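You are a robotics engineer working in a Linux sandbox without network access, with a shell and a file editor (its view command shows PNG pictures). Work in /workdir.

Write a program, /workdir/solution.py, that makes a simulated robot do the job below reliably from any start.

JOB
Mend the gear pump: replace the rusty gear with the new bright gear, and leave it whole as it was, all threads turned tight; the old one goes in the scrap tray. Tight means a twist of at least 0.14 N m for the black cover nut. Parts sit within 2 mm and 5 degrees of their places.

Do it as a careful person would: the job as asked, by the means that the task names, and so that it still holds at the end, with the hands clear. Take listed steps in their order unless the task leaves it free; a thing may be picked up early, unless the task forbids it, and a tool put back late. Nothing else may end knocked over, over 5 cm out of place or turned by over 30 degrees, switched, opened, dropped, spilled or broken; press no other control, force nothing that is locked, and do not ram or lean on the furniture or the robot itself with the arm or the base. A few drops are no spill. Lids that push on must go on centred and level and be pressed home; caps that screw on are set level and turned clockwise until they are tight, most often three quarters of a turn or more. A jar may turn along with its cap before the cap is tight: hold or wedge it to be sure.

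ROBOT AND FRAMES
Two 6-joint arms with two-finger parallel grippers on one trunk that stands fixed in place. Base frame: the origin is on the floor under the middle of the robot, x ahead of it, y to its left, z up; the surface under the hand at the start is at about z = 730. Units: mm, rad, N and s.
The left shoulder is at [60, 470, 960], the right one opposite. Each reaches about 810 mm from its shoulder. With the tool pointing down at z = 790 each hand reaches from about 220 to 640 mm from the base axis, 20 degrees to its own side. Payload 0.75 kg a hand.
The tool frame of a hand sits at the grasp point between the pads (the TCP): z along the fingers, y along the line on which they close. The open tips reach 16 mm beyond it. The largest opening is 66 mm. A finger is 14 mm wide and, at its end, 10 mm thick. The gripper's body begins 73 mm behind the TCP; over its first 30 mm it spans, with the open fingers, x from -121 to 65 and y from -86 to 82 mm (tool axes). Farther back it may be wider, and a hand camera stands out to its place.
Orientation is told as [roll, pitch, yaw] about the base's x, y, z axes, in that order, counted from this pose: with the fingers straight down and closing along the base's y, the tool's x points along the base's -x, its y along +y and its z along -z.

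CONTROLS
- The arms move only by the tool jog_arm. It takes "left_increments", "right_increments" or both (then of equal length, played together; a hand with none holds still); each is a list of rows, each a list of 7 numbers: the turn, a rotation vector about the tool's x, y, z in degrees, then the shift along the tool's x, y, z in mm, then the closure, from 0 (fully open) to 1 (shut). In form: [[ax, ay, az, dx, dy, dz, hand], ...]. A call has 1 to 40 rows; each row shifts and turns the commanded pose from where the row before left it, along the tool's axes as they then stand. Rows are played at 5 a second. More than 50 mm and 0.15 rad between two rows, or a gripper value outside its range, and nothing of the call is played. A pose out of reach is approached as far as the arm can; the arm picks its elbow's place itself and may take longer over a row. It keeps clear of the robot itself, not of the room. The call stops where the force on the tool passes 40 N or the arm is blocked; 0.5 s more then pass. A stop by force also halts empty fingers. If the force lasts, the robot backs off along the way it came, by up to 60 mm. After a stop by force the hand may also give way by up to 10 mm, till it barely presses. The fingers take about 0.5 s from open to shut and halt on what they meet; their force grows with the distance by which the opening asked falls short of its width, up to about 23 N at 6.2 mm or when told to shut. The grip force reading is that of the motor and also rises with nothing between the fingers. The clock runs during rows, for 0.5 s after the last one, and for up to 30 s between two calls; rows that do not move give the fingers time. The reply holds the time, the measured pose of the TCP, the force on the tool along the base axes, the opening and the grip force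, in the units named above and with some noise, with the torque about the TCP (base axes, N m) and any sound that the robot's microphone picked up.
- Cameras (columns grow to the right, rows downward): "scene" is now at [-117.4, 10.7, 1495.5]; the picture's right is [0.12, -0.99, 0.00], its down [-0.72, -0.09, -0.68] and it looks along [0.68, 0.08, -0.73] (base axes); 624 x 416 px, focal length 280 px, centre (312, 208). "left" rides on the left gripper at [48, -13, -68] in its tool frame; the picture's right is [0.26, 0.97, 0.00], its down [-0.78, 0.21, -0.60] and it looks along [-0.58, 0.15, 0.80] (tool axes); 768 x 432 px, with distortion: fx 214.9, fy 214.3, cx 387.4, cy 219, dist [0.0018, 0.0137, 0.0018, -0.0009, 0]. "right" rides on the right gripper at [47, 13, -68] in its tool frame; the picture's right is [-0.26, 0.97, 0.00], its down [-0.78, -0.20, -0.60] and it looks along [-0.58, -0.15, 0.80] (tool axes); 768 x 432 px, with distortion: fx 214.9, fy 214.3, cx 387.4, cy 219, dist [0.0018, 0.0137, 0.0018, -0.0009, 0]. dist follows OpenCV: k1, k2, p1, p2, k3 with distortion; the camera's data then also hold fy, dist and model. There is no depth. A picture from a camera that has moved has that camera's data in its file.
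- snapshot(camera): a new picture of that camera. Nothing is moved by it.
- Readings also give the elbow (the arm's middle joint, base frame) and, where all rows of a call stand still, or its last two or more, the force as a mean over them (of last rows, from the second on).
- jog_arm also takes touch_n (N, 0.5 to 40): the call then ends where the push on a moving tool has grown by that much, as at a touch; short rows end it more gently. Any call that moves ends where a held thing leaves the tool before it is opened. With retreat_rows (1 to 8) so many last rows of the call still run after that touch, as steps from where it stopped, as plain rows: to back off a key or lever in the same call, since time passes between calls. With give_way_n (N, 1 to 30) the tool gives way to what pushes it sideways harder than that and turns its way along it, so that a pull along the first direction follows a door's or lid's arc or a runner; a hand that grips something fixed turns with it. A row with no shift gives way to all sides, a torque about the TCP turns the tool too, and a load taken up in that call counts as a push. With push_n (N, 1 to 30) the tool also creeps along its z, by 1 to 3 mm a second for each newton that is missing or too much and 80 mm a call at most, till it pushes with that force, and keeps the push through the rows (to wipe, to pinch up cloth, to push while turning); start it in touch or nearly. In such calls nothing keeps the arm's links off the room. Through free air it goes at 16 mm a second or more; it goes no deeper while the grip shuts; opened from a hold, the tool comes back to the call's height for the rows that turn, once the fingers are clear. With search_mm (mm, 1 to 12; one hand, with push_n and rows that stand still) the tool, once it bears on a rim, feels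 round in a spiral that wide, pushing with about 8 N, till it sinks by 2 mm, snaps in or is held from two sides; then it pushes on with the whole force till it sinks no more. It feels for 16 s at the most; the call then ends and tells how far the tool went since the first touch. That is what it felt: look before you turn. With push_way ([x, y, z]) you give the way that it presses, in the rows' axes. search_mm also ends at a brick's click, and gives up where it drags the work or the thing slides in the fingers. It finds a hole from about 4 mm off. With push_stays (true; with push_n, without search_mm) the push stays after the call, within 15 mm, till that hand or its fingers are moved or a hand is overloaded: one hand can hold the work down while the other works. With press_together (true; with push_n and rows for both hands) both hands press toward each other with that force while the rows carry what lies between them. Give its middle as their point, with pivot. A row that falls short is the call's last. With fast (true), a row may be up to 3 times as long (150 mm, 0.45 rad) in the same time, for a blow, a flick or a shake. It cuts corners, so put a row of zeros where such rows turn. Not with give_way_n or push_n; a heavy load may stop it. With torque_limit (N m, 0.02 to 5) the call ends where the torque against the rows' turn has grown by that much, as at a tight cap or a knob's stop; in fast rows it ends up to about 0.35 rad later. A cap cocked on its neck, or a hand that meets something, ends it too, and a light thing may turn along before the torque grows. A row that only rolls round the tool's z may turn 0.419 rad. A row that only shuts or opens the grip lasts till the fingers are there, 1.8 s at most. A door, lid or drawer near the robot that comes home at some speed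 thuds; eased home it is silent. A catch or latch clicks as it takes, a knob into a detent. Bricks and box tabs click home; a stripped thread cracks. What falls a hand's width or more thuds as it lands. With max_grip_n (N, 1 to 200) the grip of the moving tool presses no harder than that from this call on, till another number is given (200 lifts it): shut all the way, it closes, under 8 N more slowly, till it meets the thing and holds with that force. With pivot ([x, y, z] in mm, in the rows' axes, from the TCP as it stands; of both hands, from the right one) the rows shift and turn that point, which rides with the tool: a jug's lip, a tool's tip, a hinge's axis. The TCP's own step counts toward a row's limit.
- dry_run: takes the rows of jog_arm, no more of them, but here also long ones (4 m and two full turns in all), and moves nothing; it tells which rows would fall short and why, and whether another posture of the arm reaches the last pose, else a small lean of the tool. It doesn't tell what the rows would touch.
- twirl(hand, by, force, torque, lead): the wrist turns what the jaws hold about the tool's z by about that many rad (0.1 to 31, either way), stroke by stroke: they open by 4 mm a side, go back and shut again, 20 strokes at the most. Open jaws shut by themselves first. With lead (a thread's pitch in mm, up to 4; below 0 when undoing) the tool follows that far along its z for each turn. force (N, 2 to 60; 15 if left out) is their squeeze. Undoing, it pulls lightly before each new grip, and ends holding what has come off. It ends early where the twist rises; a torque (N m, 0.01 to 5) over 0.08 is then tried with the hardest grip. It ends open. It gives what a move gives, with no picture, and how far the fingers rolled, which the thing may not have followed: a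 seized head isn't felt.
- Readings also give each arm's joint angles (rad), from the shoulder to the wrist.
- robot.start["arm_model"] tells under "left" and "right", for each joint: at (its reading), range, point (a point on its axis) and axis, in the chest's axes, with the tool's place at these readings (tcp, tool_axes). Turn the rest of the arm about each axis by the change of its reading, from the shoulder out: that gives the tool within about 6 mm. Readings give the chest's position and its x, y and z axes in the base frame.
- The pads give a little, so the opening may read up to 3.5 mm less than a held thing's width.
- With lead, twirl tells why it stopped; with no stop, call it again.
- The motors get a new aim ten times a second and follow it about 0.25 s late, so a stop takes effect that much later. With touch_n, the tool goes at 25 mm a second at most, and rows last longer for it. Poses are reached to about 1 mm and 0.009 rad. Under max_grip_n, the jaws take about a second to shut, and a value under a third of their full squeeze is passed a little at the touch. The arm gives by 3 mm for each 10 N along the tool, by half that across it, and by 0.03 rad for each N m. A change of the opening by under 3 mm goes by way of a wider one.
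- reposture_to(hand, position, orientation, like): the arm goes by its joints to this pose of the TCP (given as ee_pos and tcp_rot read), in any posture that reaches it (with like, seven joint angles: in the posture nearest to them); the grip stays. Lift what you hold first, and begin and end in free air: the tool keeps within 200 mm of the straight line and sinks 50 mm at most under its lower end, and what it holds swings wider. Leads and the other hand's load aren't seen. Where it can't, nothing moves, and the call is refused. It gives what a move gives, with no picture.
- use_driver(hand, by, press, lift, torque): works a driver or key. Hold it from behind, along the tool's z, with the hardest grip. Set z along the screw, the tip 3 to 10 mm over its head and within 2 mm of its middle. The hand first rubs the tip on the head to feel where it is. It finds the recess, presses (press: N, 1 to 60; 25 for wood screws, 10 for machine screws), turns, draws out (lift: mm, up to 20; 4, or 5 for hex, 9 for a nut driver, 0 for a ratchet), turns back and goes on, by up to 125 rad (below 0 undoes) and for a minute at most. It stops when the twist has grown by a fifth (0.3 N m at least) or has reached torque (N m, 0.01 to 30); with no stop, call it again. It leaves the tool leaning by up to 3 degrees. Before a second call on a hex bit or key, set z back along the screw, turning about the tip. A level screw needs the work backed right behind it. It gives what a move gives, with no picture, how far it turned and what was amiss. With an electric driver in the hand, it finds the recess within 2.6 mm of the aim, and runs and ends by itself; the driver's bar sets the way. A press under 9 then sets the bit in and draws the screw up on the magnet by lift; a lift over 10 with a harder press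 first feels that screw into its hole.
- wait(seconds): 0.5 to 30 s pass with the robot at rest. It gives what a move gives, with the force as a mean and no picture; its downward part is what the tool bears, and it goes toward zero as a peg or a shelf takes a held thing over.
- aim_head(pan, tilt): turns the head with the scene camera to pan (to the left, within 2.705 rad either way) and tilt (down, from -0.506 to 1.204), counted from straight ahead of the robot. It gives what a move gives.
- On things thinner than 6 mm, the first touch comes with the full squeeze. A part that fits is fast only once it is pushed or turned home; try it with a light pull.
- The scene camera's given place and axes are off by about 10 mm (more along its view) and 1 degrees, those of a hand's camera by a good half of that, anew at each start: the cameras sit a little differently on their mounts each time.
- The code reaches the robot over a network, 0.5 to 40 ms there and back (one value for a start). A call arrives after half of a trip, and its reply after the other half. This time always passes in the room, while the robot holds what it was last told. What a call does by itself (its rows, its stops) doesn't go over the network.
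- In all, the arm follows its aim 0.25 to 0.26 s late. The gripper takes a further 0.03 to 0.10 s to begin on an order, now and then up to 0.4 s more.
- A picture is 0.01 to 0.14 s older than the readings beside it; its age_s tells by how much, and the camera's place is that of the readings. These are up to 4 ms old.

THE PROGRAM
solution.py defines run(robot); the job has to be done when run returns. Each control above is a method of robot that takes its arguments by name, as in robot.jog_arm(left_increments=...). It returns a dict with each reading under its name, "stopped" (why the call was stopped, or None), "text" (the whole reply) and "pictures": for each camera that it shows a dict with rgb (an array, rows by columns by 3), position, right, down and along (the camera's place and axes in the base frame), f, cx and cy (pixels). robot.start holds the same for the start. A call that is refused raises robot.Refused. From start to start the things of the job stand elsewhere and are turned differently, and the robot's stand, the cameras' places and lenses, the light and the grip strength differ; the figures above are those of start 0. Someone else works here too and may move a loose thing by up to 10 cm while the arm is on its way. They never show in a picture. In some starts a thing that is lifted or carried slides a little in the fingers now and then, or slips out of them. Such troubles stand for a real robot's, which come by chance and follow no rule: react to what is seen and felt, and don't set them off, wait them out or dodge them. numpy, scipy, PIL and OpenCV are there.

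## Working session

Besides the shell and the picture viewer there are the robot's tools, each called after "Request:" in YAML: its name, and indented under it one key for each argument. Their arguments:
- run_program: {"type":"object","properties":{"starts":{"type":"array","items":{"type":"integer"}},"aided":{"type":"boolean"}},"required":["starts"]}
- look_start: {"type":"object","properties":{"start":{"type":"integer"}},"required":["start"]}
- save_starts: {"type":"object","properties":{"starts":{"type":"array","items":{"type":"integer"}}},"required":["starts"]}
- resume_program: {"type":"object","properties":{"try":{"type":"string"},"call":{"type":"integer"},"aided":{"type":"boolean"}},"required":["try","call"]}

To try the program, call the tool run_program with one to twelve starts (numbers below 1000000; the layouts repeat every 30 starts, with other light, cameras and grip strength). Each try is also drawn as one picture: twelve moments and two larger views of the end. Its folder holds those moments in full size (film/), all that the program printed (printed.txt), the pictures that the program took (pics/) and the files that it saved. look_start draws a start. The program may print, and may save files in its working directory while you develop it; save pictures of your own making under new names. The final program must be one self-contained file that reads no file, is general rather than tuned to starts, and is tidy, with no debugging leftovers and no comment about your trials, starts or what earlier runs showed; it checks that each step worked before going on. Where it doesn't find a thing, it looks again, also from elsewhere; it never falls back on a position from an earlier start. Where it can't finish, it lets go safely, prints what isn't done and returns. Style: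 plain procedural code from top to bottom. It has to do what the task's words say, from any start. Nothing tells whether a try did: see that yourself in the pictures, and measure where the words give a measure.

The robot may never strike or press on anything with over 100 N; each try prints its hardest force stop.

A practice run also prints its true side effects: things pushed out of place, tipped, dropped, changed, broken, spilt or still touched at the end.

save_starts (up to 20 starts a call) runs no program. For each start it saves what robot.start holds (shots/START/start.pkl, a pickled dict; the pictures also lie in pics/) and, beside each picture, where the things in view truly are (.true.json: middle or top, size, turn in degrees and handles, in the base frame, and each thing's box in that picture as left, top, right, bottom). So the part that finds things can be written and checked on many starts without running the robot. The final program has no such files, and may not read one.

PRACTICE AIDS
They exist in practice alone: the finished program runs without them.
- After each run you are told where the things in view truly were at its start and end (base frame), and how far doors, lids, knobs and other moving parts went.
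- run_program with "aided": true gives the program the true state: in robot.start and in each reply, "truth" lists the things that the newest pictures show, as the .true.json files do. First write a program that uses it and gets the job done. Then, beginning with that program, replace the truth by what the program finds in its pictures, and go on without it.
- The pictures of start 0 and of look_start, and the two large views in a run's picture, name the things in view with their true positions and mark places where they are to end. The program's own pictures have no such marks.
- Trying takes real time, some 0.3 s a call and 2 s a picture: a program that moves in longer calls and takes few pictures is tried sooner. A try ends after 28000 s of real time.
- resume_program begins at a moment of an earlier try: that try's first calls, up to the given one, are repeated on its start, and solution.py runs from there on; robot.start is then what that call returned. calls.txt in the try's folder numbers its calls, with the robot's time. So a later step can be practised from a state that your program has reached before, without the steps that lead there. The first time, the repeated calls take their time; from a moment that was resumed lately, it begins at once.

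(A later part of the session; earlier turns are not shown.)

```bash
cd /workdir; ls; wc -l src/* dev/*; cat src/a_base.py
```

```text
dev
pics
runs
shots
solution.py
src
start0
  357 src/a_base.py
  505 src/b_see.py
  327 src/c_task.py
    8 dev/build.py
   19 dev/e1.py
   45 dev/e10.py
   29 dev/e11.py
   15 dev/e12.py
   26 dev/e13.py
   15 dev/e14.py
   20 dev/e2.py
   13 dev/e3.py
   15 dev/e4.py
   14 dev/e5.py
   15 dev/e6.py
    7 dev/e7.py
   13 dev/e8.py
   18 dev/e9.py
   25 dev/fing.py
   77 dev/fing2.py
   42 dev/hook.py
   46 dev/kin.py
   42 dev/lib0.py
   20 dev/mont.py
   64 dev/pump1.py
   32 dev/pump2.py
   42 dev/rl.py
   86 dev/vis.py
 1937 total
"""Swap the rusty gear of the gear pump for the bright one."""
import cv2
import numpy as np
from numpy.linalg import inv, norm
from scipy.ndimage import gaussian_filter1d
from scipy.spatial.transform import Rotation as Rot

JOINTS = [0, 1, 3, 4, 5, 6]
OPENING = 66.0
SHAKE = np.array([0.4, 2.5, 2.0, 0.2, 0.3, 0.2])    # what it costs to turn each joint back
DOWN = np.diag([-1.0, 1.0, -1.0])

LINK = {}
WORLD = {}
HAND = {'left': {}, 'right': {}}


class Trouble(Exception):
    pass


# ---------------------------------------------------------------- geometry

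def frame(place=(0, 0, 0), axes=np.eye(3)):
    m = np.eye(4)
    m[:3, :3], m[:3, 3] = axes, place
    return m


def turn(vector):
    return cv2.Rodrigues(np.asarray(vector, float))[0]


def flat(x, y, z=0.0, yaw=0.0):
    return frame((x, y, z), turn((0, 0, yaw)))


def nudge(six):
    return frame(six[:3], turn(six[3:]))


def six_of(m):
    return np.r_[m[:3, 3], Rot.from_matrix(m[:3, :3]).as_rotvec()]


def put(m, points):
    return np.asarray(points, float) @ m[:3, :3].T + m[:3, 3]


def yaw_of(m):
    return np.arctan2(-m[0, 1], m[1, 1])


def wrap(angle, period=2 * np.pi):
    return (angle + period / 2) % period - period / 2


def gap(goal, now):
    """Shift and turn, in base axes, that take one pose to another."""
    return np.r_[goal[:3, 3] - now[:3, 3], Rot.from_matrix(goal[:3, :3] @ now[:3, :3].T).as_rotvec()]


def shifted(m, by):
    return frame(by) @ m


def robust_fit(misses, guess, spread, rounds=5):
    """Parameters near zero, within about their spread, that make the misses small; far ones count less."""
    x = np.array(guess, float)
    for _ in range(rounds):
        miss = misses(x)
        slopes = np.array([misses(x + d) - miss for d in np.diag(spread * 1e-4)]).T * 1e4
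        weight = 1 / (1 + miss ** 2 / 4)
        x -= spread * np.linalg.solve(slopes.T @ (slopes * weight[:, None]) + np.eye(len(x)),
                                      slopes.T @ (weight * miss) + x / spread)
    return x


def raised(m, by):
    return shifted(m, (0, 0, by))


def at_height(m, z):
    return raised(m, z - m[2, 3])


def hand_pose(place, yaw):
    return frame(place, turn((0, 0, yaw)) @ DOWN)


# ---------------------------------------------------------------- arms

def call(name, **args):
    reply = getattr(LINK['robot'], name)(**args)
    note(reply)
    return reply


def note(reply):
    for h, hand in HAND.items():
        if h + '_joint angles' in reply:
            hand['q'] = np.array(reply[h + '_joint angles'])[JOINTS]
            hand['width'] = reply[h + '_grip_width']
            hand['squeeze'] = reply[h + '_grasp_force']
            hand['force'] = np.array(reply[h + '_ft_force'])
            hand['torque'] = np.array(reply[h + '_wrist_torque'])


def set_up(robot):
    LINK['robot'] = robot
    WORLD.clear()
    start = robot.start
    chest = frame(start['chest position'], np.array(start['chest axes']).T)
    note(start)
    for h, hand in HAND.items():
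        model = start['arm_model'][h]
        axes = np.array(model['axis'])[JOINTS] @ chest[:3, :3].T
        hand.update(at=np.array(model['at'])[JOINTS], range=np.array(model['range'])[JOINTS],
                    points=put(chest, np.array(model['point'])[JOINTS]), axes=axes / norm(axes, axis=1)[:, None],
                    rest=chest @ frame(model['tcp'], Rot.from_matrix(np.array(model['tool_axes']).T).as_matrix()),
                    offsets=np.zeros(6), fix=np.eye(4), way=np.zeros(6), stuck=0, closure=0.0, views=[], load=None)
        hand['aim'] = hand['q'].copy()


def forward(h, q, slopes=False):
    hand, m, axes, points = HAND[h], np.eye(4), [], []
    for axis, point, angle in zip(hand['axes'], hand['points'], q - hand['at']):
        axes.append(m[:3, :3] @ axis)
        points.append(put(m, point))
        r = turn(axis * angle)
        m = m @ frame(point - r @ point, r)
    m = m @ hand['rest']
    if slopes:
        return m, np.vstack([np.cross(axes, m[:3, 3] - np.array(points)).T, np.array(axes).T])
    return m


def tool(h):
    """Where the hand truly is."""
    hand = HAND[h]
    return hand['fix'] @ forward(h, hand['q'] + hand['offsets'])


def joints_for(h, pose, near):
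    """Joint readings at which the hand is truly at this pose, or None. The wrist's roll may be past its stop."""
    hand = HAND[h]
    goal, q = inv(hand['fix']) @ pose, near + hand['offsets']
    for _ in range(40):
        now, slopes = forward(h, q, True)
        step = np.linalg.lstsq(slopes, gap(goal, now), rcond=None)[0]
        q = q + step * min(1.0, 0.25 / (abs(step).max() + 1e-12))
        if abs(step).max() < 1e-5:
            q = q - hand['offsets']
            inside = (q > hand['range'][:, 0] + 0.03) & (q < hand['range'][:, 1] - 0.03)
            return q if inside[:5].all() else None
    return None


def outward(h, place):
    way = np.r_[place[:2] - HAND[h]['points'][0, :2], 0]
    return way / norm(way)


def reaches(h, pose, spare=8.0):
    return joints_for(h, shifted(pose, outward(h, pose[:3, 3]) * spare), HAND[h]['at']) is not None


def leaned(h, pose, angle, pivot=0.0):
    """The pose with the fingers tipped away from the shoulder, about a point so far ahead of them."""
    point = put(pose, (0, 0, pivot))
    spin = turn(np.cross(outward(h, point), (0, 0, 1)) * angle)
    return frame(point - spin @ point, spin) @ pose


def within_reach(h, pose, pivot=0.0, most=0.75):
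    """The pose, leaned no more than the arm needs to get there, or None."""
    for angle in np.arange(0, most, 0.05):
        if reaches(h, leaned(h, pose, angle, pivot)):
            return leaned(h, pose, angle, pivot)
    return None


def dead_band(h, q):
    """Middle and half width of the range by which a motor's aim can differ from its joint at rest."""
    out = norm(forward(h, q)[:2, 3] - HAND[h]['points'][0, :2])
    return np.array([0, -3.2e-5 * out, 0.002, 0, -0.003, 0]), np.array([0.003, 0.004 + 3.5e-5 * out, 0.008, 0.0015, 0.003, 0.003])


def rows_through(h, aims):
    hand = HAND[h]
    rows, marks, before = [], [], hand['aim']
    for aim in aims:
        whole = six_of(inv(forward(h, before)) @ forward(h, aim))
        parts = int(max(norm(whole[:3]) / 44, norm(whole[3:]) / 0.135, abs(aim - before).max() / 0.5)) + 1
        for mark in np.linspace(before, aim, parts + 1)[1:]:
            step = six_of(inv(forward(h, marks[-1] if marks else before)) @ forward(h, mark))
            rows.append([float(v) for v in (*np.degrees(step[3:]), *step[:3], hand['closure'])])
            marks.append(mark)
        before = aim
    return rows, marks


def send(h, rows, aim, **options):
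    hand = HAND[h]
    stopped = call('jog_arm', **{h + '_increments': rows}, **options)['stopped']
    if stopped:
        hand['aim'], hand['way'] = hand['q'].copy(), np.zeros(6)
    else:
        hand['aim'] = aim
    return stopped


def play(h, aims, width=None, rest=1, **options):
    """Send the motors through these joint aims. Gives the reason if the move was stopped."""
    hand = HAND[h]
    if width is not None:
        hand['closure'] = float(np.clip(1 - width / OPENING, 0, 1))
    rows, marks = rows_through(h, list(aims) + [aims[-1] if len(aims) else hand['aim']] * rest)
    for k in range(0, len(rows), 40):
        stopped = send(h, rows[k:k + 40], marks[k:k + 40][-1], **options)
        if stopped:
            return stopped
    return None


def recall_aim(h, sliding, trust):
    """A joint that slides freely sits at the edge of its dead band, which tells where its aim really is."""
    hand = HAND[h]
    middle, half = dead_band(h, hand['q'])
    hand['aim'] = hand['aim'] + trust * sliding * (hand['q'] + middle + hand['way'] * half - hand['aim'])


def plan(h, poses, step):
    now, path = tool(h), [HAND[h]['q']]
    for pose in poses:
        whole = gap(pose, now)
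        parts = int(max(norm(whole[:3]) / step, norm(whole[3:]) / min(0.12, step * 0.006))) + 1
        for k in range(1, parts + 1):
            part = whole * k / parts
            path.append(joints_for(h, frame(now[:3, 3] + part[:3], turn(part[3:]) @ now[:3, :3]), path[-1]))
            if path[-1] is None:
                raise Trouble('the %s hand cannot reach %s' % (h, pose[:3, 3].round()))
        unwind = np.clip(wrap(path[-1][5]), -3.0, 3.0) - path[-1][5] if abs(path[-1][5]) > 3.15 else 0.0
        for k in range(parts):
            path[k - parts] = path[k - parts] + np.r_[np.zeros(5), unwind * (k + 1) / parts]
            path[k - parts][5] = np.clip(path[k - parts][5], -3.0, 3.0)
        now = pose
    return path[1:]


def glide(h, *poses, step=30.0, free=True, **options):
    """Move in straight lines through true poses, leading each joint by its dead band."""
    hand = HAND[h]
    q, aim, way, run, aims = hand['q'], hand['aim'], hand['way'], np.zeros(6), []
    for goal in plan(h, poses, step):
        middle, half = dead_band(h, goal)
        moves = abs(goal - q) > 0.0012
        sign = np.where(moves, np.sign(goal - q), way)
        run = np.where(sign == way, run, 0) + abs(goal - q) * moves
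        way, q = sign, np.where(moves, goal, q)
        aim = np.where(moves, goal + middle + way * half, aim)
        aims.append(aim)
    hand['way'], hand['stuck'] = way, 0
    stopped = play(h, aims, rest=2, **options)
    if free and not stopped:
        recall_aim(h, run > 0.03, 0.7)
    return stopped


def trim(h, error, allowed):
    """One small step against an error. Turning a joint back shakes the whole hand, so it is done only where it pays."""
    hand = HAND[h]
    slopes = forward(h, hand['q'] + hand['offsets'], True)[1] / allowed[:, None]
    best = None
    for used in (np.arange(1, 64)[:, None] >> np.arange(6)) % 2 == 1:
        step = np.zeros(6)
        step[used] = np.linalg.lstsq(slopes[:, used], error / allowed, rcond=None)[0]
        cost = norm(slopes @ step - error / allowed) ** 2 + (used * (0.05 + SHAKE * (step * hand['way'] <= 0))).sum()
        if best is None or cost < best[0]:
            best = cost, used, step
    _, used, step = best
    way = np.where(used, np.sign(step), hand['way'])
    extra = np.where(way == hand['way'], 0.2 * hand['stuck'], 0.75 * abs(way - hand['way'])) * way * dead_band(h, hand['q'])[1]
    before, hand['way'] = hand['q'], way
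    stopped = play(h, [hand['aim'] + used * (0.85 * step + extra)])
    hand['stuck'] = used & (hand['q'] == before) & (abs(step) > 0.001)
    if not stopped:
        recall_aim(h, (hand['q'] - before) * way > 0.003, 0.3)
    return stopped


def settle(h, pose, across=0.5, along=3.0, tilt=0.015, tries=10):
    allowed = np.array([across, across, along, tilt, tilt, tilt])
    for _ in range(tries):
        error = gap(pose, tool(h))
        if abs(error / allowed).max() < 1:
            return True
        if trim(h, error, allowed):
            return False
    return abs(gap(pose, tool(h)) / allowed).max() < 1


def sink(h, pose, step=3.0, press=5.0, across=0.5, tilt=0.008):
    """Go down to a pose step by step, keeping over it. Tells whether something was met on the way."""
    hand, allowed = HAND[h], np.array([across, across, 1.0, tilt, tilt, tilt])
    free, stalls = hand['force'][2], 0
    for _ in range(int((tool(h)[2, 3] - pose[2, 3]) / step) + 14):
        before, error = tool(h)[2, 3], gap(pose, tool(h))
        if error[2] > -0.8:
            return False
        error[2] = max(error[2], -step)
        if trim(h, error, allowed):
            return True
        stalls = stalls + 1 if before - tool(h)[2, 3] < 0.3 * -error[2] else 0
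        if hand['force'][2] > free + press and before - tool(h)[2, 3] < 0.8 * -error[2] or stalls > 5:
            return True
        if hand['force'][2] < free + 3 and not stalls:
            free = (free + hand['force'][2]) / 2
    return True


def resting_aim(h, pose=None, push=0.0):
    """An aim that leaves the joints slack at a pose, or draws them gently towards it; push is in mm, downward."""
    hand = HAND[h]
    middle, half = dead_band(h, hand['q'])
    goal = hand['q'] if pose is None else joints_for(h, pose, hand['q'])
    if goal is None:
        goal = hand['q']
    draw = np.clip((goal - hand['q']) * (0.5, 3, 0.7, 0.3, 0.3, 0), -0.7 * half, 0.7 * half)
    draw[1] -= push / forward(h, hand['q'], True)[1][2, 1]
    hand['way'], hand['stuck'] = np.zeros(6), 0
    return goal + middle + draw


def jaws(h, width, rest=3, **options):
    play(h, [], width=width, rest=rest, **options)
    return HAND[h]['width']


def wrist_sense(h):
    return -np.sign(HAND[h]['axes'][5] @ HAND[h]['rest'][:3, 2])


def roll(h, angle, width=None, aim=None, pace=0.4, **options):
    """Set the jaws and the aim, then turn the wrist alone, counter-clockwise as seen from above."""
    hand, rows = HAND[h], []
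    if width is not None:
        hand['closure'] = float(1 - width / OPENING)
        rows = [[0, 0, 0, 0, 0, 0, hand['closure']]] * 2
    if aim is not None:
        rows = rows + rows_through(h, [aim])[0]
    count = int(abs(angle) / pace) + 1
    rows = rows + [[0, 0, float(-np.degrees(angle) / count), 0, 0, 0, hand['closure']]] * count
    hand['way'] = np.r_[hand['way'][:5], np.sign(angle) * wrist_sense(h)]
    aim = (hand['aim'] if aim is None else aim) + np.r_[np.zeros(5), angle * wrist_sense(h)]
    return send(h, rows + [[0, 0, 0, 0, 0, 0, hand['closure']]], aim, **options)
```

```bash
cd /workdir; cat src/b_see.py
```

```text
# ---------------------------------------------------------------- pictures

def snap(camera):
    picture = call('snapshot', camera=camera)['pictures'][camera]
    return dict(picture, image=np.asarray(picture['rgb'], np.float32))


def project(picture, points):
    depth = np.maximum(points[..., 2], 1e-3)
    x, y = points[..., 0] / depth, points[..., 1] / depth
    k1, k2, p1, p2, k3 = picture.get('dist', np.zeros(5))
    r2 = np.minimum(x * x + y * y, 9)
    s = 1 + r2 * (k1 + r2 * (k2 + r2 * k3))
    return np.stack([picture['f'] * (x * s + 2 * p1 * x * y + p2 * (r2 + 2 * x * x)) + picture['cx'],
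                     picture.get('fy', picture['f']) * (y * s + p1 * (r2 + 2 * y * y) + 2 * p2 * x * y) + picture['cy']], -1)


def sample(image, pixels):
    spots = pixels.reshape(-1, 2).astype(np.float32)
    count = len(spots)
    spots = np.vstack([spots, np.zeros((1000 - count % 1000, 2), np.float32)]).reshape(-1, 1000, 2)
    values = cv2.remap(image, spots[..., 0], spots[..., 1], cv2.INTER_LINEAR, borderMode=cv2.BORDER_REPLICATE)
    return values.reshape((-1,) + image.shape[2:])[:count].reshape(pixels.shape[:-1] + image.shape[2:])


def clear_of(mask, pixels, border=5):
    ok = ((pixels > border) & (pixels < np.array(mask.shape[::-1]) - border - 1)).all(-1)
    index = pixels.round().astype(int) * ok[..., None]
    return ok & (mask[index[..., 1], index[..., 0]] == 0)


def blot(mask, picture, points):
    """Mark the outline of a convex thing, given in the camera's axes."""
    points = points[points[:, 2] > 0.25 * np.hypot(points[:, 0], points[:, 1])]
    if len(points) > 2:
        cv2.fillConvexPoly(mask, cv2.convexHull(project(picture, points).round().astype(np.int32)), 1)


def plan_view(picture, view, centre, half, scale):
    """The picture laid on the level plane through a point: rows run along x, columns along y."""
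    ticks = np.arange(-half, half + scale / 2, scale)
    grid = np.stack(np.meshgrid(ticks, ticks, [0.0], indexing='ij'), -1)[:, :, 0] + centre
    points = put(view, grid)
    pixels = project(picture, points)
    seen = (points[..., 2] > 0.3 * norm(points[..., :2], axis=-1)) & clear_of(picture['hidden'], pixels, 2)
    return sample(picture['image'], pixels), seen, grid


def soft(x):
    return 1 / (1 + np.exp(-np.clip(x, -30, 30)))


def yellowness(c):
    return (np.minimum(c[..., 0], 1.3 * c[..., 1]) - c[..., 2]) / (c[..., 0] + 12)


def gold(c):
    return soft((yellowness(c) - 0.5) / 0.04)


def blue(c):
    return soft(((c[..., 2] - c[..., 0]) / (c[..., 2] + 12) - 0.35) / 0.05)


def red(c):
    return soft((c[..., 0] / (c[..., 1:].max(-1) + 8) - 2.1) / 0.1)


def teal(c):
    return soft((c[..., 2] / (c[..., 0] + 4) - 1.25) / 0.05) * (c[..., 2] < 1.55 * c[..., 1])


def brighter(a, b, ratio, spread):
    return soft((a.sum(-1) / (b.sum(-1) + 10) - ratio) / spread)


EDGES = {
    'any': lambda inner, outer: 1.0,
    'gold': lambda inner, outer: gold(inner) * (1 - gold(outer)),
    'blue': lambda inner, outer: blue(inner) * (1 - blue(outer)),
    'dark': lambda inner, outer: brighter(outer, inner, 1.35, 0.08),
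    'label': lambda inner, outer: 2 * soft((np.minimum(yellowness(inner), yellowness(outer)) - 0.35) / 0.04),
    'plate': lambda inner, outer: (soft((outer[..., 0] / (inner[..., 0] + 3) - 1.25) / 0.08)
                                   * (1 - gold(outer)) * (1 - blue(inner)) * (1 - blue(outer))),
}


def rounded_box(half_x, half_y, radius, step=3.5):
    """Points round a rectangle with round corners, and their outward normals."""
    points, normals = [], []
    for k, (corner, side) in enumerate(zip(((1, 1), (-1, 1), (-1, -1), (1, -1)), ((0, 1), (-1, 0), (0, -1), (1, 0)))):
        angles = (k + (np.arange(6 if radius else 0) + 0.5) / 6) * np.pi / 2
        normals.append(np.c_[np.cos(angles), np.sin(angles)])
        points.append(np.multiply(corner, (half_x - radius, half_y - radius)) + radius * normals[-1])
        length = (half_y if k % 2 else half_x) - max(radius, 1.5)
        along = np.linspace(-length, length, int(2 * length / step) + 2)
        points.append(np.multiply(side, (half_x, half_y)) + np.outer(along, (-side[1], side[0])))
        normals.append(np.tile(side, (len(along), 1)))
    return np.vstack(points), np.vstack(normals)


def circle(radius, centre=(0, 0), count=16):
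    angles = np.arange(count) * 2 * np.pi / count
    normals = np.c_[np.cos(angles), np.sin(angles)]
    return np.asarray(centre)[:2] + radius * normals, normals


def prism(shape, low, high):
    points = shape[0]
    return np.vstack([np.c_[points, np.full(len(points), z)] for z in (low, high)])


def silhouette(shape, low, high, eye):
    """Outline of an upright prism seen from above: points, tangents and outward directions."""
    points, normals = shape
    near = ((eye[:2] - points) * normals).sum(1) > 0
    return (np.c_[points, np.where(near, low, high)], np.c_[-normals[:, 1], normals[:, 0], np.zeros(len(points))],
            np.c_[normals, np.where(near, -1, 1) * (high > low)])


def face(shape, z):
    return silhouette(shape, z, z, np.zeros(3))


def moved(shape, by):
    return shape[0] + by, shape[1]


def joined(*shapes):
    return tuple(np.vstack(part) for part in zip(*shapes))


def repeated(points, normals, count):
    """A shape made of one piece, turned round its middle so many times."""
    turns = [turn((0, 0, k * 2 * np.pi / count))[:2, :2].T for k in range(count)]
    normals = np.array(normals) / norm(normals, axis=1)[:, None]
    return joined(*[(np.array(points) @ r, normals @ r) for r in turns])


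def edge_pixels(picture, view, points, tangents, outward):
    pixels = project(picture, put(view, points))
    along = project(picture, put(view, points + 0.05 * tangents)) - pixels
    normals = np.c_[along[:, 1], -along[:, 0]] / (norm(along, axis=1)[:, None] + 1e-12)
    out = project(picture, put(view, points + 0.05 * outward)) - pixels
    return pixels, normals * np.where((normals * out).sum(1) < 0, -1, 1)[:, None]


def match(picture, view, centre, half, scale, shape, yaws):
    """How well a flat shape's outline fits the picture's edges at each place of a level plane, and at which turn."""
    size = int(norm(shape[0], axis=1).max() / scale) + 2
    colours, seen, grid = plan_view(picture, view, centre, half + size * scale, scale)
    rows, columns = np.gradient(cv2.GaussianBlur(np.log(colours + 20), (0, 0), 1.1), axis=(0, 1))
    field = ((rows + 1j * columns) ** 2).sum(2)
    field = (field * seen / (abs(field) + 0.002)).astype(np.complex64)
    scores = []
    for yaw in yaws:
        spin = np.exp(1j * yaw)
        spots = shape[0] @ (1, 1j) * spin / scale
        kernel = np.zeros((2 * size + 1, 2 * size + 1), np.complex64)
        np.add.at(kernel, (spots.real.round().astype(int) + size, spots.imag.round().astype(int) + size),
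                  (shape[1] @ (1, 1j) * spin) ** 2 / len(spots))
        scores.append(sum(cv2.filter2D(part(field).copy(), -1, part(kernel).copy()) for part in (np.real, np.imag)))
    scores, inside = np.array(scores), (slice(size, -size), slice(size, -size))
    return scores.max(0)[inside], np.array(yaws)[scores.argmax(0)][inside], grid[inside]


def patches(mask, grid):
    """Middle, direction, length, breadth and area of each patch of a plan view's mask."""
    for contour in cv2.findContours(mask.astype(np.uint8), cv2.RETR_EXTERNAL, cv2.CHAIN_APPROX_NONE)[0]:
        points = grid[contour[:, 0, 1], contour[:, 0, 0], :2].astype(np.float32)
        middle, size, angle = cv2.minAreaRect(points)
        yaw = wrap(np.radians(angle) + (size[0] > size[1]) * np.pi / 2, np.pi)
        yield middle, yaw, max(size), min(size), cv2.contourArea(cv2.convexHull(points))


def opened(mask, size):
    return cv2.morphologyEx(mask.astype(np.uint8), cv2.MORPH_OPEN, np.ones((size, size), np.uint8))


def find_patch(picture, view, centre, half, colour, length, breadth, slack):
    """Middle and direction of the patch of that colour and size, or None. Its long side lies along y."""
    colours, seen, grid = plan_view(picture, view, centre, half, 2.0)
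    found = [(abs(long - length) + abs(short - breadth), *middle, yaw)
             for middle, yaw, long, short, area in patches(opened((colour(colours) > 0.5) & seen, 3), grid)
             if area > 0.45 * length * breadth]
    if not found or min(found)[0] > slack:
        return None
    _, x, y, yaw = min(found)
    return flat(x, y, centre[2], yaw)


def find_edges(image, pixels, normals, reach, kind):
    steps = np.arange(-reach - 3, reach + 3.01, 0.5)
    across = np.c_[-normals[:, 1], normals[:, 0]]
    lines = pixels[:, None] + steps[None, :, None] * normals[:, None]
    profile = sum(sample(image, lines + k * across[:, None]) for k in (-1, 0, 1)) / 3
    slope = 2 * norm(gaussian_filter1d(profile, 1.4, order=1, axis=1), axis=2)
    middle = slope[:, 6:-6]
    score = ((middle >= slope[:, 5:-7]) & (middle > slope[:, 7:-5])) * np.minimum(middle, 12)
    score = score * EDGES[kind](profile[:, 1:-11], profile[:, 11:-1]) * np.exp(-0.5 * (steps[6:-6] / reach) ** 2)
    best, each = score.argmax(1), np.arange(len(pixels))
    a, b, c = (slope[each, best + k] for k in (5, 6, 7))
    offset = steps[best + 6] + 0.5 * np.clip(0.5 * (a - c) / np.minimum(a - 2 * b + c, -1e-6), -1, 1)
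    return pixels + offset[:, None] * normals, score[each, best] > 1.5


def fit_edges(picture, view, model, spread, reaches):
    """Refine a thing's pose in the camera. Gives the pose, its information matrix and the share of edges met."""
    first, tiny = view, np.array([0.01, 0.01, 0.01, 1e-4, 1e-4, 1e-4])
    for reach in reaches:
        found = []
        for kind, lines, mask in model(view):
            pixels, normals = edge_pixels(picture, view, *lines)
            edges, ok = find_edges(picture['image'], pixels, normals, reach, kind)
            seen = clear_of(mask, pixels) & (put(view, lines[0])[:, 2] > 15)
            found.append((lines[0][seen], edges[seen], normals[seen], (ok & clear_of(picture['hidden'], edges))[seen]))
        points, edges, normals, ok = (np.concatenate(part) for part in zip(*found))
        scale = max(0.4, reach / 5)
        for _ in range(4):
            miss = [((project(picture, put(view @ nudge(d), points)) - edges) * normals).sum(1)
                    for d in (np.zeros(6), *np.diag(tiny))]
            slopes = (np.array(miss[1:]) - miss[0]).T / tiny
            weight = ok / (scale ** 2 + miss[0] ** 2)
            info = slopes.T @ (slopes * weight[:, None])
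            pull = slopes.T @ (weight * miss[0]) + six_of(inv(first) @ view) / spread ** 2
            view = view @ nudge(-np.linalg.solve(info + np.diag(1 / spread ** 2), pull))
    met = ok & (abs(miss[0]) < 0.8)
    picture['met'] = (points, edges, met)
    return view, info, met.sum() / max(len(met), 20)


# ---------------------------------------------------------------- the hands' cameras

def finger_lines(width):
    """The three edges of each finger that the hand's camera sees, in the tool's axes."""
    for side in (-1, 1):
        inner = side * (width / 2 - 0.06)
        yield (8.5, inner + side * 2.08, 15.8), (0.201, side * 0.433, -1), np.arange(2, 34, 1.5), (1, side, 1)
        yield (8.5, inner, 15.8), (-1, 0, 0), np.linspace(2, 7.8, 8), (0, -0.3 * side, 1)
        yield (-1.3, inner, 15.8), (-0.363, side * 0.101, -1), np.arange(3, 44, 2.0), (-1, -side, 0)


def finger_edges(width):
    parts = [(start + np.outer(steps, way), np.tile(way, (len(steps), 1)), np.tile(out, (len(steps), 1)))
             for start, way, steps, out in finger_lines(width)]
    return [np.vstack(part) for part in zip(*parts)]


def hide_fingers(h, picture):
    mask = np.zeros(picture['image'].shape[:2], np.uint8)
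    lines, steps = list(finger_lines(HAND[h]['width'])), np.arange(0, 75, 3.0)
    for side, outer, inner in ((-1, lines[0], lines[2]), (1, lines[3], lines[5])):
        points = np.vstack([start + np.outer(steps, way) for start, way, _, _ in (outer, inner)])
        points = put(inv(HAND[h]['mount']), points)
        pixels = project(picture, points[points[:, 2] > 0.3 * norm(points[:, :2], axis=1)])
        pixels = np.vstack([pixels, pixels[0] + (300 * side, 400), pixels[0] + (500 * side, 60)])
        cv2.fillConvexPoly(mask, cv2.convexHull(pixels.round().astype(np.int32)), 1)
    picture['hidden'] = cv2.dilate(mask, np.ones((7, 7), np.uint8))


def hand_picture(h):
    picture = snap(h)
    hide_fingers(h, picture)
    return picture


def locate_camera(h, shots):
    """Find where the camera sits on the hand from pictures of the fingers at known openings."""
    side = 1 if h == 'left' else -1
    axes = Rot.from_matrix([[0.256 * side, -0.776, -0.577], [0.967, 0.205 * side, 0.153 * side], [0, -0.597, 0.803]])
    usual = frame((46.4, -12.5 * side, -67.6), axes.as_matrix())
    best = np.zeros(3)
    for step, count in ((2.4, 8), (0.8, 3)):
        ticks = np.arange(-count, count + 1) * step
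        trials, score = best + np.stack(np.meshgrid(ticks, ticks, ticks), -1).reshape(-1, 3), 0
        for picture, width in shots:
            grey = cv2.GaussianBlur(np.log(picture['image'].mean(2) + 10), (0, 0), 1.5)
            lines = [part[::2] for part in finger_edges(width)]
            normals = edge_pixels(picture, inv(usual), *lines)[1] * (2 + step)
            pixels = project(picture, (lines[0][None] - (usual[:3, 3] + trials)[:, None]) @ usual[:3, :3])
            score = score + np.clip(sample(grey, pixels + normals) - sample(grey, pixels - normals), -0.3, 0.7).mean(1)
        best = trials[score.argmax()]
    guess = np.r_[best, 0, 0, 0]

    def mount(x):
        return frame(usual[:3, 3] + x[:3], turn(x[3:]) @ usual[:3, :3])

    for reach in (5, 3, 2):
        found = []
        for picture, width in shots:
            lines = finger_edges(width)
            pixels, normals = edge_pixels(picture, inv(mount(guess)), *lines)
            found.append((picture, lines[0], normals, *find_edges(picture['image'], pixels, normals, reach, 'dark')))

        def misses(x):
            return np.concatenate([((project(picture, put(inv(mount(x)), points)) - edges) * normals).sum(1)[ok]
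                                   for picture, points, normals, edges, ok in found]) / 0.25

        guess = robust_fit(misses, guess, np.array([8, 8, 8, 0.005, 0.005, 0.005]))
    HAND[h]['mount'] = HAND[h]['finger mount'] = mount(guess)
    return (abs(misses(guess)) < 3).sum() / sum(len(part[1]) for part in found)


# ---------------------------------------------------------------- the pump and its parts
# The pump's frame lies in the top face of its body, under the middle of the cover, with y towards the single stud.
# A part's frame lies in the middle of its foot.

TABLE = -47.3
HOUSING_TOP = 28.1
COVER_TOP = 43.7
SHAFT_TOP = 35.5
STUD_TOP = 54.0
STUDS = np.array([(0.0, 45.5), (-17.5, -43.5), (17.5, -43.5)])
SHAFTS = np.array([(0.0, -16.5), (0.0, 15.5)])
TOOTH = np.pi / 5

OUTLINE = rounded_box(28.85, 55.5, 13)
PLATE = moved(rounded_box(49.8, 84.9, 0, 4.5), (-0.15, -0.4))
LABEL = moved(rounded_box(10.05, 25.15, 0), (0.1, 1.45))
HOLES = joined(*[circle(4.5, stud, 12) for stud in STUDS])
POCKET = joined(*[[part[side * circle(1, count=32)[1][:, 1] > -0.7] for part in circle(19.75, shaft, 32)]
                  for side, shaft in zip((-1, 1), SHAFTS)])
HEXAGON = repeated([(y, 6.5) for y in (-2.6, -1.3, 0, 1.3, 2.6)], [(0, 1)] * 5, 6)
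TEETH = repeated([(side * x, y) for side in (-1, 1) for x, y in ((2.12, 13.5), (2.0, 15), (1.72, 16.5), (1.15, 18))] + [(0, 19.0)],
                 [(side, y) for side in (-1, 1) for y in (0.05, 0.17, 0.3, 0.42)] + [(0, 1)], 10)

KINDS = {
    'nut': dict(height=11.0, half=(7.5, 7.5), turns=6, width=12.5, opening=24, grip=(0, 0, 18.0)),
    'gear': dict(height=28.0, half=(19, 19), turns=10, width=37.0, opening=54, grip=(0, 0, 22.0)),
    'housing': dict(height=28.1, half=(29, 55.5), turns=1, width=57.5, opening=66, grip=(0, -3, 22.0)),
    'cover': dict(height=15.6, half=(29, 55.5), turns=1, width=57.5, opening=66, grip=(0, -3, 18.0)),
}


def kind_of(name):
    return name.split()[-1]


def part_model(kind, picture):
    height, mask = KINDS[kind]['height'], picture['hidden']

    def model(view):
        eye = inv(view)[:3, 3]
        if kind == 'nut':
            return [('dark', silhouette(HEXAGON, 0, height, eye), mask)]
        if kind == 'gear':
            return [('any', face(TEETH, height), mask)]
        if kind == 'housing':
            inner = joined(HOLES, POCKET)
            return [('blue', silhouette(OUTLINE, 0, height, eye), mask), ('blue', face((inner[0], -inner[1]), height), mask)]
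        return [('gold', silhouette(OUTLINE, 0, height, eye), mask), ('label', face(LABEL, height), mask),
                ('dark', face(HOLES, height), mask)]
    return model


def gear_guesses(picture, view, centre, half):
    scale = 0.5 if half < 30 else 0.75
    score, yaws, grid = match(picture, view, centre + (0, 0, 28), half, scale, TEETH, np.arange(12) * TOOTH / 12)
    peaks = (score == cv2.dilate(score, np.ones((41, 41), np.uint8))) & (score > 0.25)
    return [flat(*grid[i, j, :2], centre[2], yaws[i, j]) for i, j in np.argwhere(peaks)[np.argsort(-score[peaks])[:4]]]


def nut_guesses(picture, view, centre, half):
    colours, seen, grid = plan_view(picture, view, centre + (0, 0, 5.5), half + 20, 0.75)
    grey = colours.max(2)
    dark = (grey < 0.5 * np.percentile(grey[seen], 70)) & seen if seen.any() else seen
    return [flat(*middle, centre[2], yaw) for middle, _, long, short, area in patches(opened(dark, 3), grid)
            if 11 < short and long < 30 and area > 100 for yaw in np.radians([0, 15, 30, 45])]


def slab_guesses(kind, picture, view, centre, half):
    top = centre + (0, 0, KINDS[kind]['height'] - 3)
    patch = find_patch(picture, view, top, half + 65, gold if kind == 'cover' else blue, 112, 60, 45)
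    return [] if patch is None else [flat(*patch[:2, 3], centre[2], yaw_of(patch) + flip) for flip in (0, np.pi)]


def is_rusty(picture, view):
    hub = np.median(sample(picture['image'], project(picture, put(view, face(circle(9.5), 28)[0]))), axis=0)
    return hub[0] > 1.25 * hub[1]


def see_part(name, picture, view, centre, half):
    """Poses at which such a part stands upright on the level plane through a point, the best match first."""
    kind, found = kind_of(name), []
    if kind == 'gear':
        guesses = gear_guesses(picture, view, centre, half)
    elif kind == 'nut':
        guesses = nut_guesses(picture, view, centre, half)
    else:
        guesses = slab_guesses(kind, picture, view, centre, half)
    reaches = {'gear': (2, 2), 'nut': (4, 2, 2)}.get(kind, (10, 6, 4, 2, 2))
    for guess in guesses:
        spread = np.array([4, 4, 0.5 if kind == 'nut' else 1.5, 0.004, 0.004, 0.3 if kind == 'nut' else 0.08])
        seen, _, share = fit_edges(picture, view @ guess, part_model(kind, picture), spread, reaches)
        if share > 0.6 and (kind != 'gear' or is_rusty(picture, seen) == (name == 'old gear')):
            pose = inv(view) @ seen
            found.append((share, flat(*pose[:3, 3], yaw_of(pose))))
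    return sorted(found, key=lambda item: -item[0])


def see_load(h, picture):
    """Where the held part now is in the hand, or None. It may have slid towards the finger tips."""
    hand, best = HAND[h], None
    kind = kind_of(hand['load'])
    spread = np.array([0.8, 0.8, 1.2, 0.03, 0.03, 0.03] if kind == 'nut' else [2.5, 2.5, 2.5, 0.05, 0.05, 0.06])
    for slide in (0, 2, 4, -2, 6, 8, -4, 10, 13, 16):
        guess = inv(hand['mount']) @ shifted(hand['held'], (0, 0, slide))
        seen, _, share = fit_edges(picture, guess, part_model(kind, picture), spread, (4, 3, 2, 2))
        if share > 0.55 and (best is None or share > best[0] + 0.08):
            best = share, hand['mount'] @ seen
        if share > 0.85:
            break
    #D say('load', hand['load'], best and best[0], best and six_of(best[1] @ inv(hand['held']))[3:] * 57.3, best and best[1][:3, 3])


def load_mask(h, picture):
    hand, mask = HAND[h], np.zeros_like(picture['hidden'])
    if hand['load']:
        kind = KINDS[kind_of(hand['load'])]
        shape = rounded_box(kind['half'][0] + 2, kind['half'][1] + 2, min(kind['half'][0], 15))
        blot(mask, picture, put(inv(hand['mount']) @ hand['held'], prism(shape, -6, kind['height'] + 1)))
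    return mask


def pump_model(picture):
    on = WORLD['on pump']

    def model(view):
        eye, parts = inv(view)[:3, 3], []
        posts = picture['hidden'].copy()
        for stud in STUDS:
            blot(posts, picture, put(view, prism(circle(8.5 if 'cover' in on else 5, stud), HOUSING_TOP * ('housing' in on) + 15.6 * ('cover' in on), STUD_TOP + 2)))
        block = posts.copy()
        blot(block, picture, put(view, prism(rounded_box(30.5, 57, 13), TABLE + 8, COVER_TOP if on else 0)))
        parts.append(('plate', silhouette(PLATE, TABLE, TABLE + 8, eye), block))
        if 'housing' in on:
            lines = silhouette(OUTLINE, 0, HOUSING_TOP, eye)
            parts.append(('blue', [part[(lines[0][:, 2] == 0) | ('cover' not in on)] for part in lines], posts))
        if 'cover' in on:
            parts.append(('gold', silhouette(OUTLINE, HOUSING_TOP, COVER_TOP, eye), posts))
            parts.append(('label', face(LABEL, COVER_TOP), posts))
        return parts
    return model


def camera(h):
    return tool(h) @ HAND[h]['mount']


def calibrate(h):
    """Fit the arm's joint offsets, the camera's seat and the pump's place to all views of the pump so far."""
    hand, first = HAND[h], WORLD['pump']
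    views = hand['views'][:8] + hand['views'][8:][-16:]
    own = h == 'left'

    def pump(x):
        return flat(*(WORLD['pump guess'] + x[12:16])) if own else first

    def misses(x):
        mount = nudge(x[6:12]) @ hand['finger mount']
        parts = [whiten @ six_of(inv(pump(x)) @ forward(h, q + x[:6]) @ mount @ view) for q, view, whiten in views]
        return np.concatenate(parts)

    spread = np.r_[[0.05] * 6, 0.5, 0.3, 0.7, 0.004, 0.004, 0.004, 30, 30, 1.5, 0.1]
    guess = np.r_[hand['offsets'], six_of(hand['mount'] @ inv(hand['finger mount'])),
                  six_of(first)[[0, 1, 2, 5]] - WORLD['pump guess']]
    x = robust_fit(misses, guess, spread, 12 if len(views) < 4 else 3)
    hand['offsets'], hand['mount'] = x[:6], nudge(x[6:12]) @ hand['finger mount']
    hand['fix'], WORLD['pump'] = np.eye(4), pump(x)


def look_at_pump(h, rough=False, learn=False):
    """Take a picture and correct the hand's pose by where the pump is seen."""
    hand, picture = HAND[h], hand_picture(h)
    picture['hidden'] |= load_mask(h, picture)
    view = inv(camera(h)) @ WORLD['pump']
    if rough:
        cover = find_patch(picture, view, np.array([0, 0, COVER_TOP]), 130, gold, 113, 63, 50)
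        if cover is None:
            return None
        view = fit_edges(picture, view @ cover @ flat(0, 0, -COVER_TOP), lambda v: pump_model(picture)(v)[1:3],
                         np.array([10, 10, 10, 0.06, 0.06, 0.06]), (15, 10, 6, 4, 3))[0]
    if learn:
        view, info, share = fit_edges(picture, view, pump_model(picture), np.array([3, 3, 3, 0.02, 0.02, 0.02]), (7, 4, 2, 2))
    else:
        view, info, share = fit_edges(picture, view, pump_model(picture), np.array([0.6, 0.6, 0.6, 0.003, 0.003, 0.003]), (3, 2, 2))
    picture['share'] = share
    if share < 0.4:
        return None
    lever = inv(WORLD['pump']) @ tool(h)
    swing = np.eye(6)
    swing[:3, 3:] = np.cross(lever[:3, 3] + (0, 0, 60), np.eye(3)).T
    wobble = swing @ np.diag(np.array([0.3, 0.3, 0.5, 0.002, 0.002, 0.002]) ** 2) @ swing.T
    blur = 4 * inv(info + np.diag(1 / np.array([30, 30, 30, 0.3, 0.3, 0.3]) ** 2))
    if learn:
        hand['views'].append((hand['q'], view, inv(np.linalg.cholesky(blur + wobble))))
        calibrate(h)
    hand['fix'] = np.eye(4)
    seen = six_of(inv(WORLD['pump']) @ camera(h) @ view)
    hand['fix'] = WORLD['pump'] @ inv(nudge(2 * wobble @ np.linalg.solve(2 * wobble + blur, seen))) @ inv(WORLD['pump'])
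    picture['view'], picture['seen'] = inv(camera(h)) @ WORLD['pump'], seen
    return picture
```

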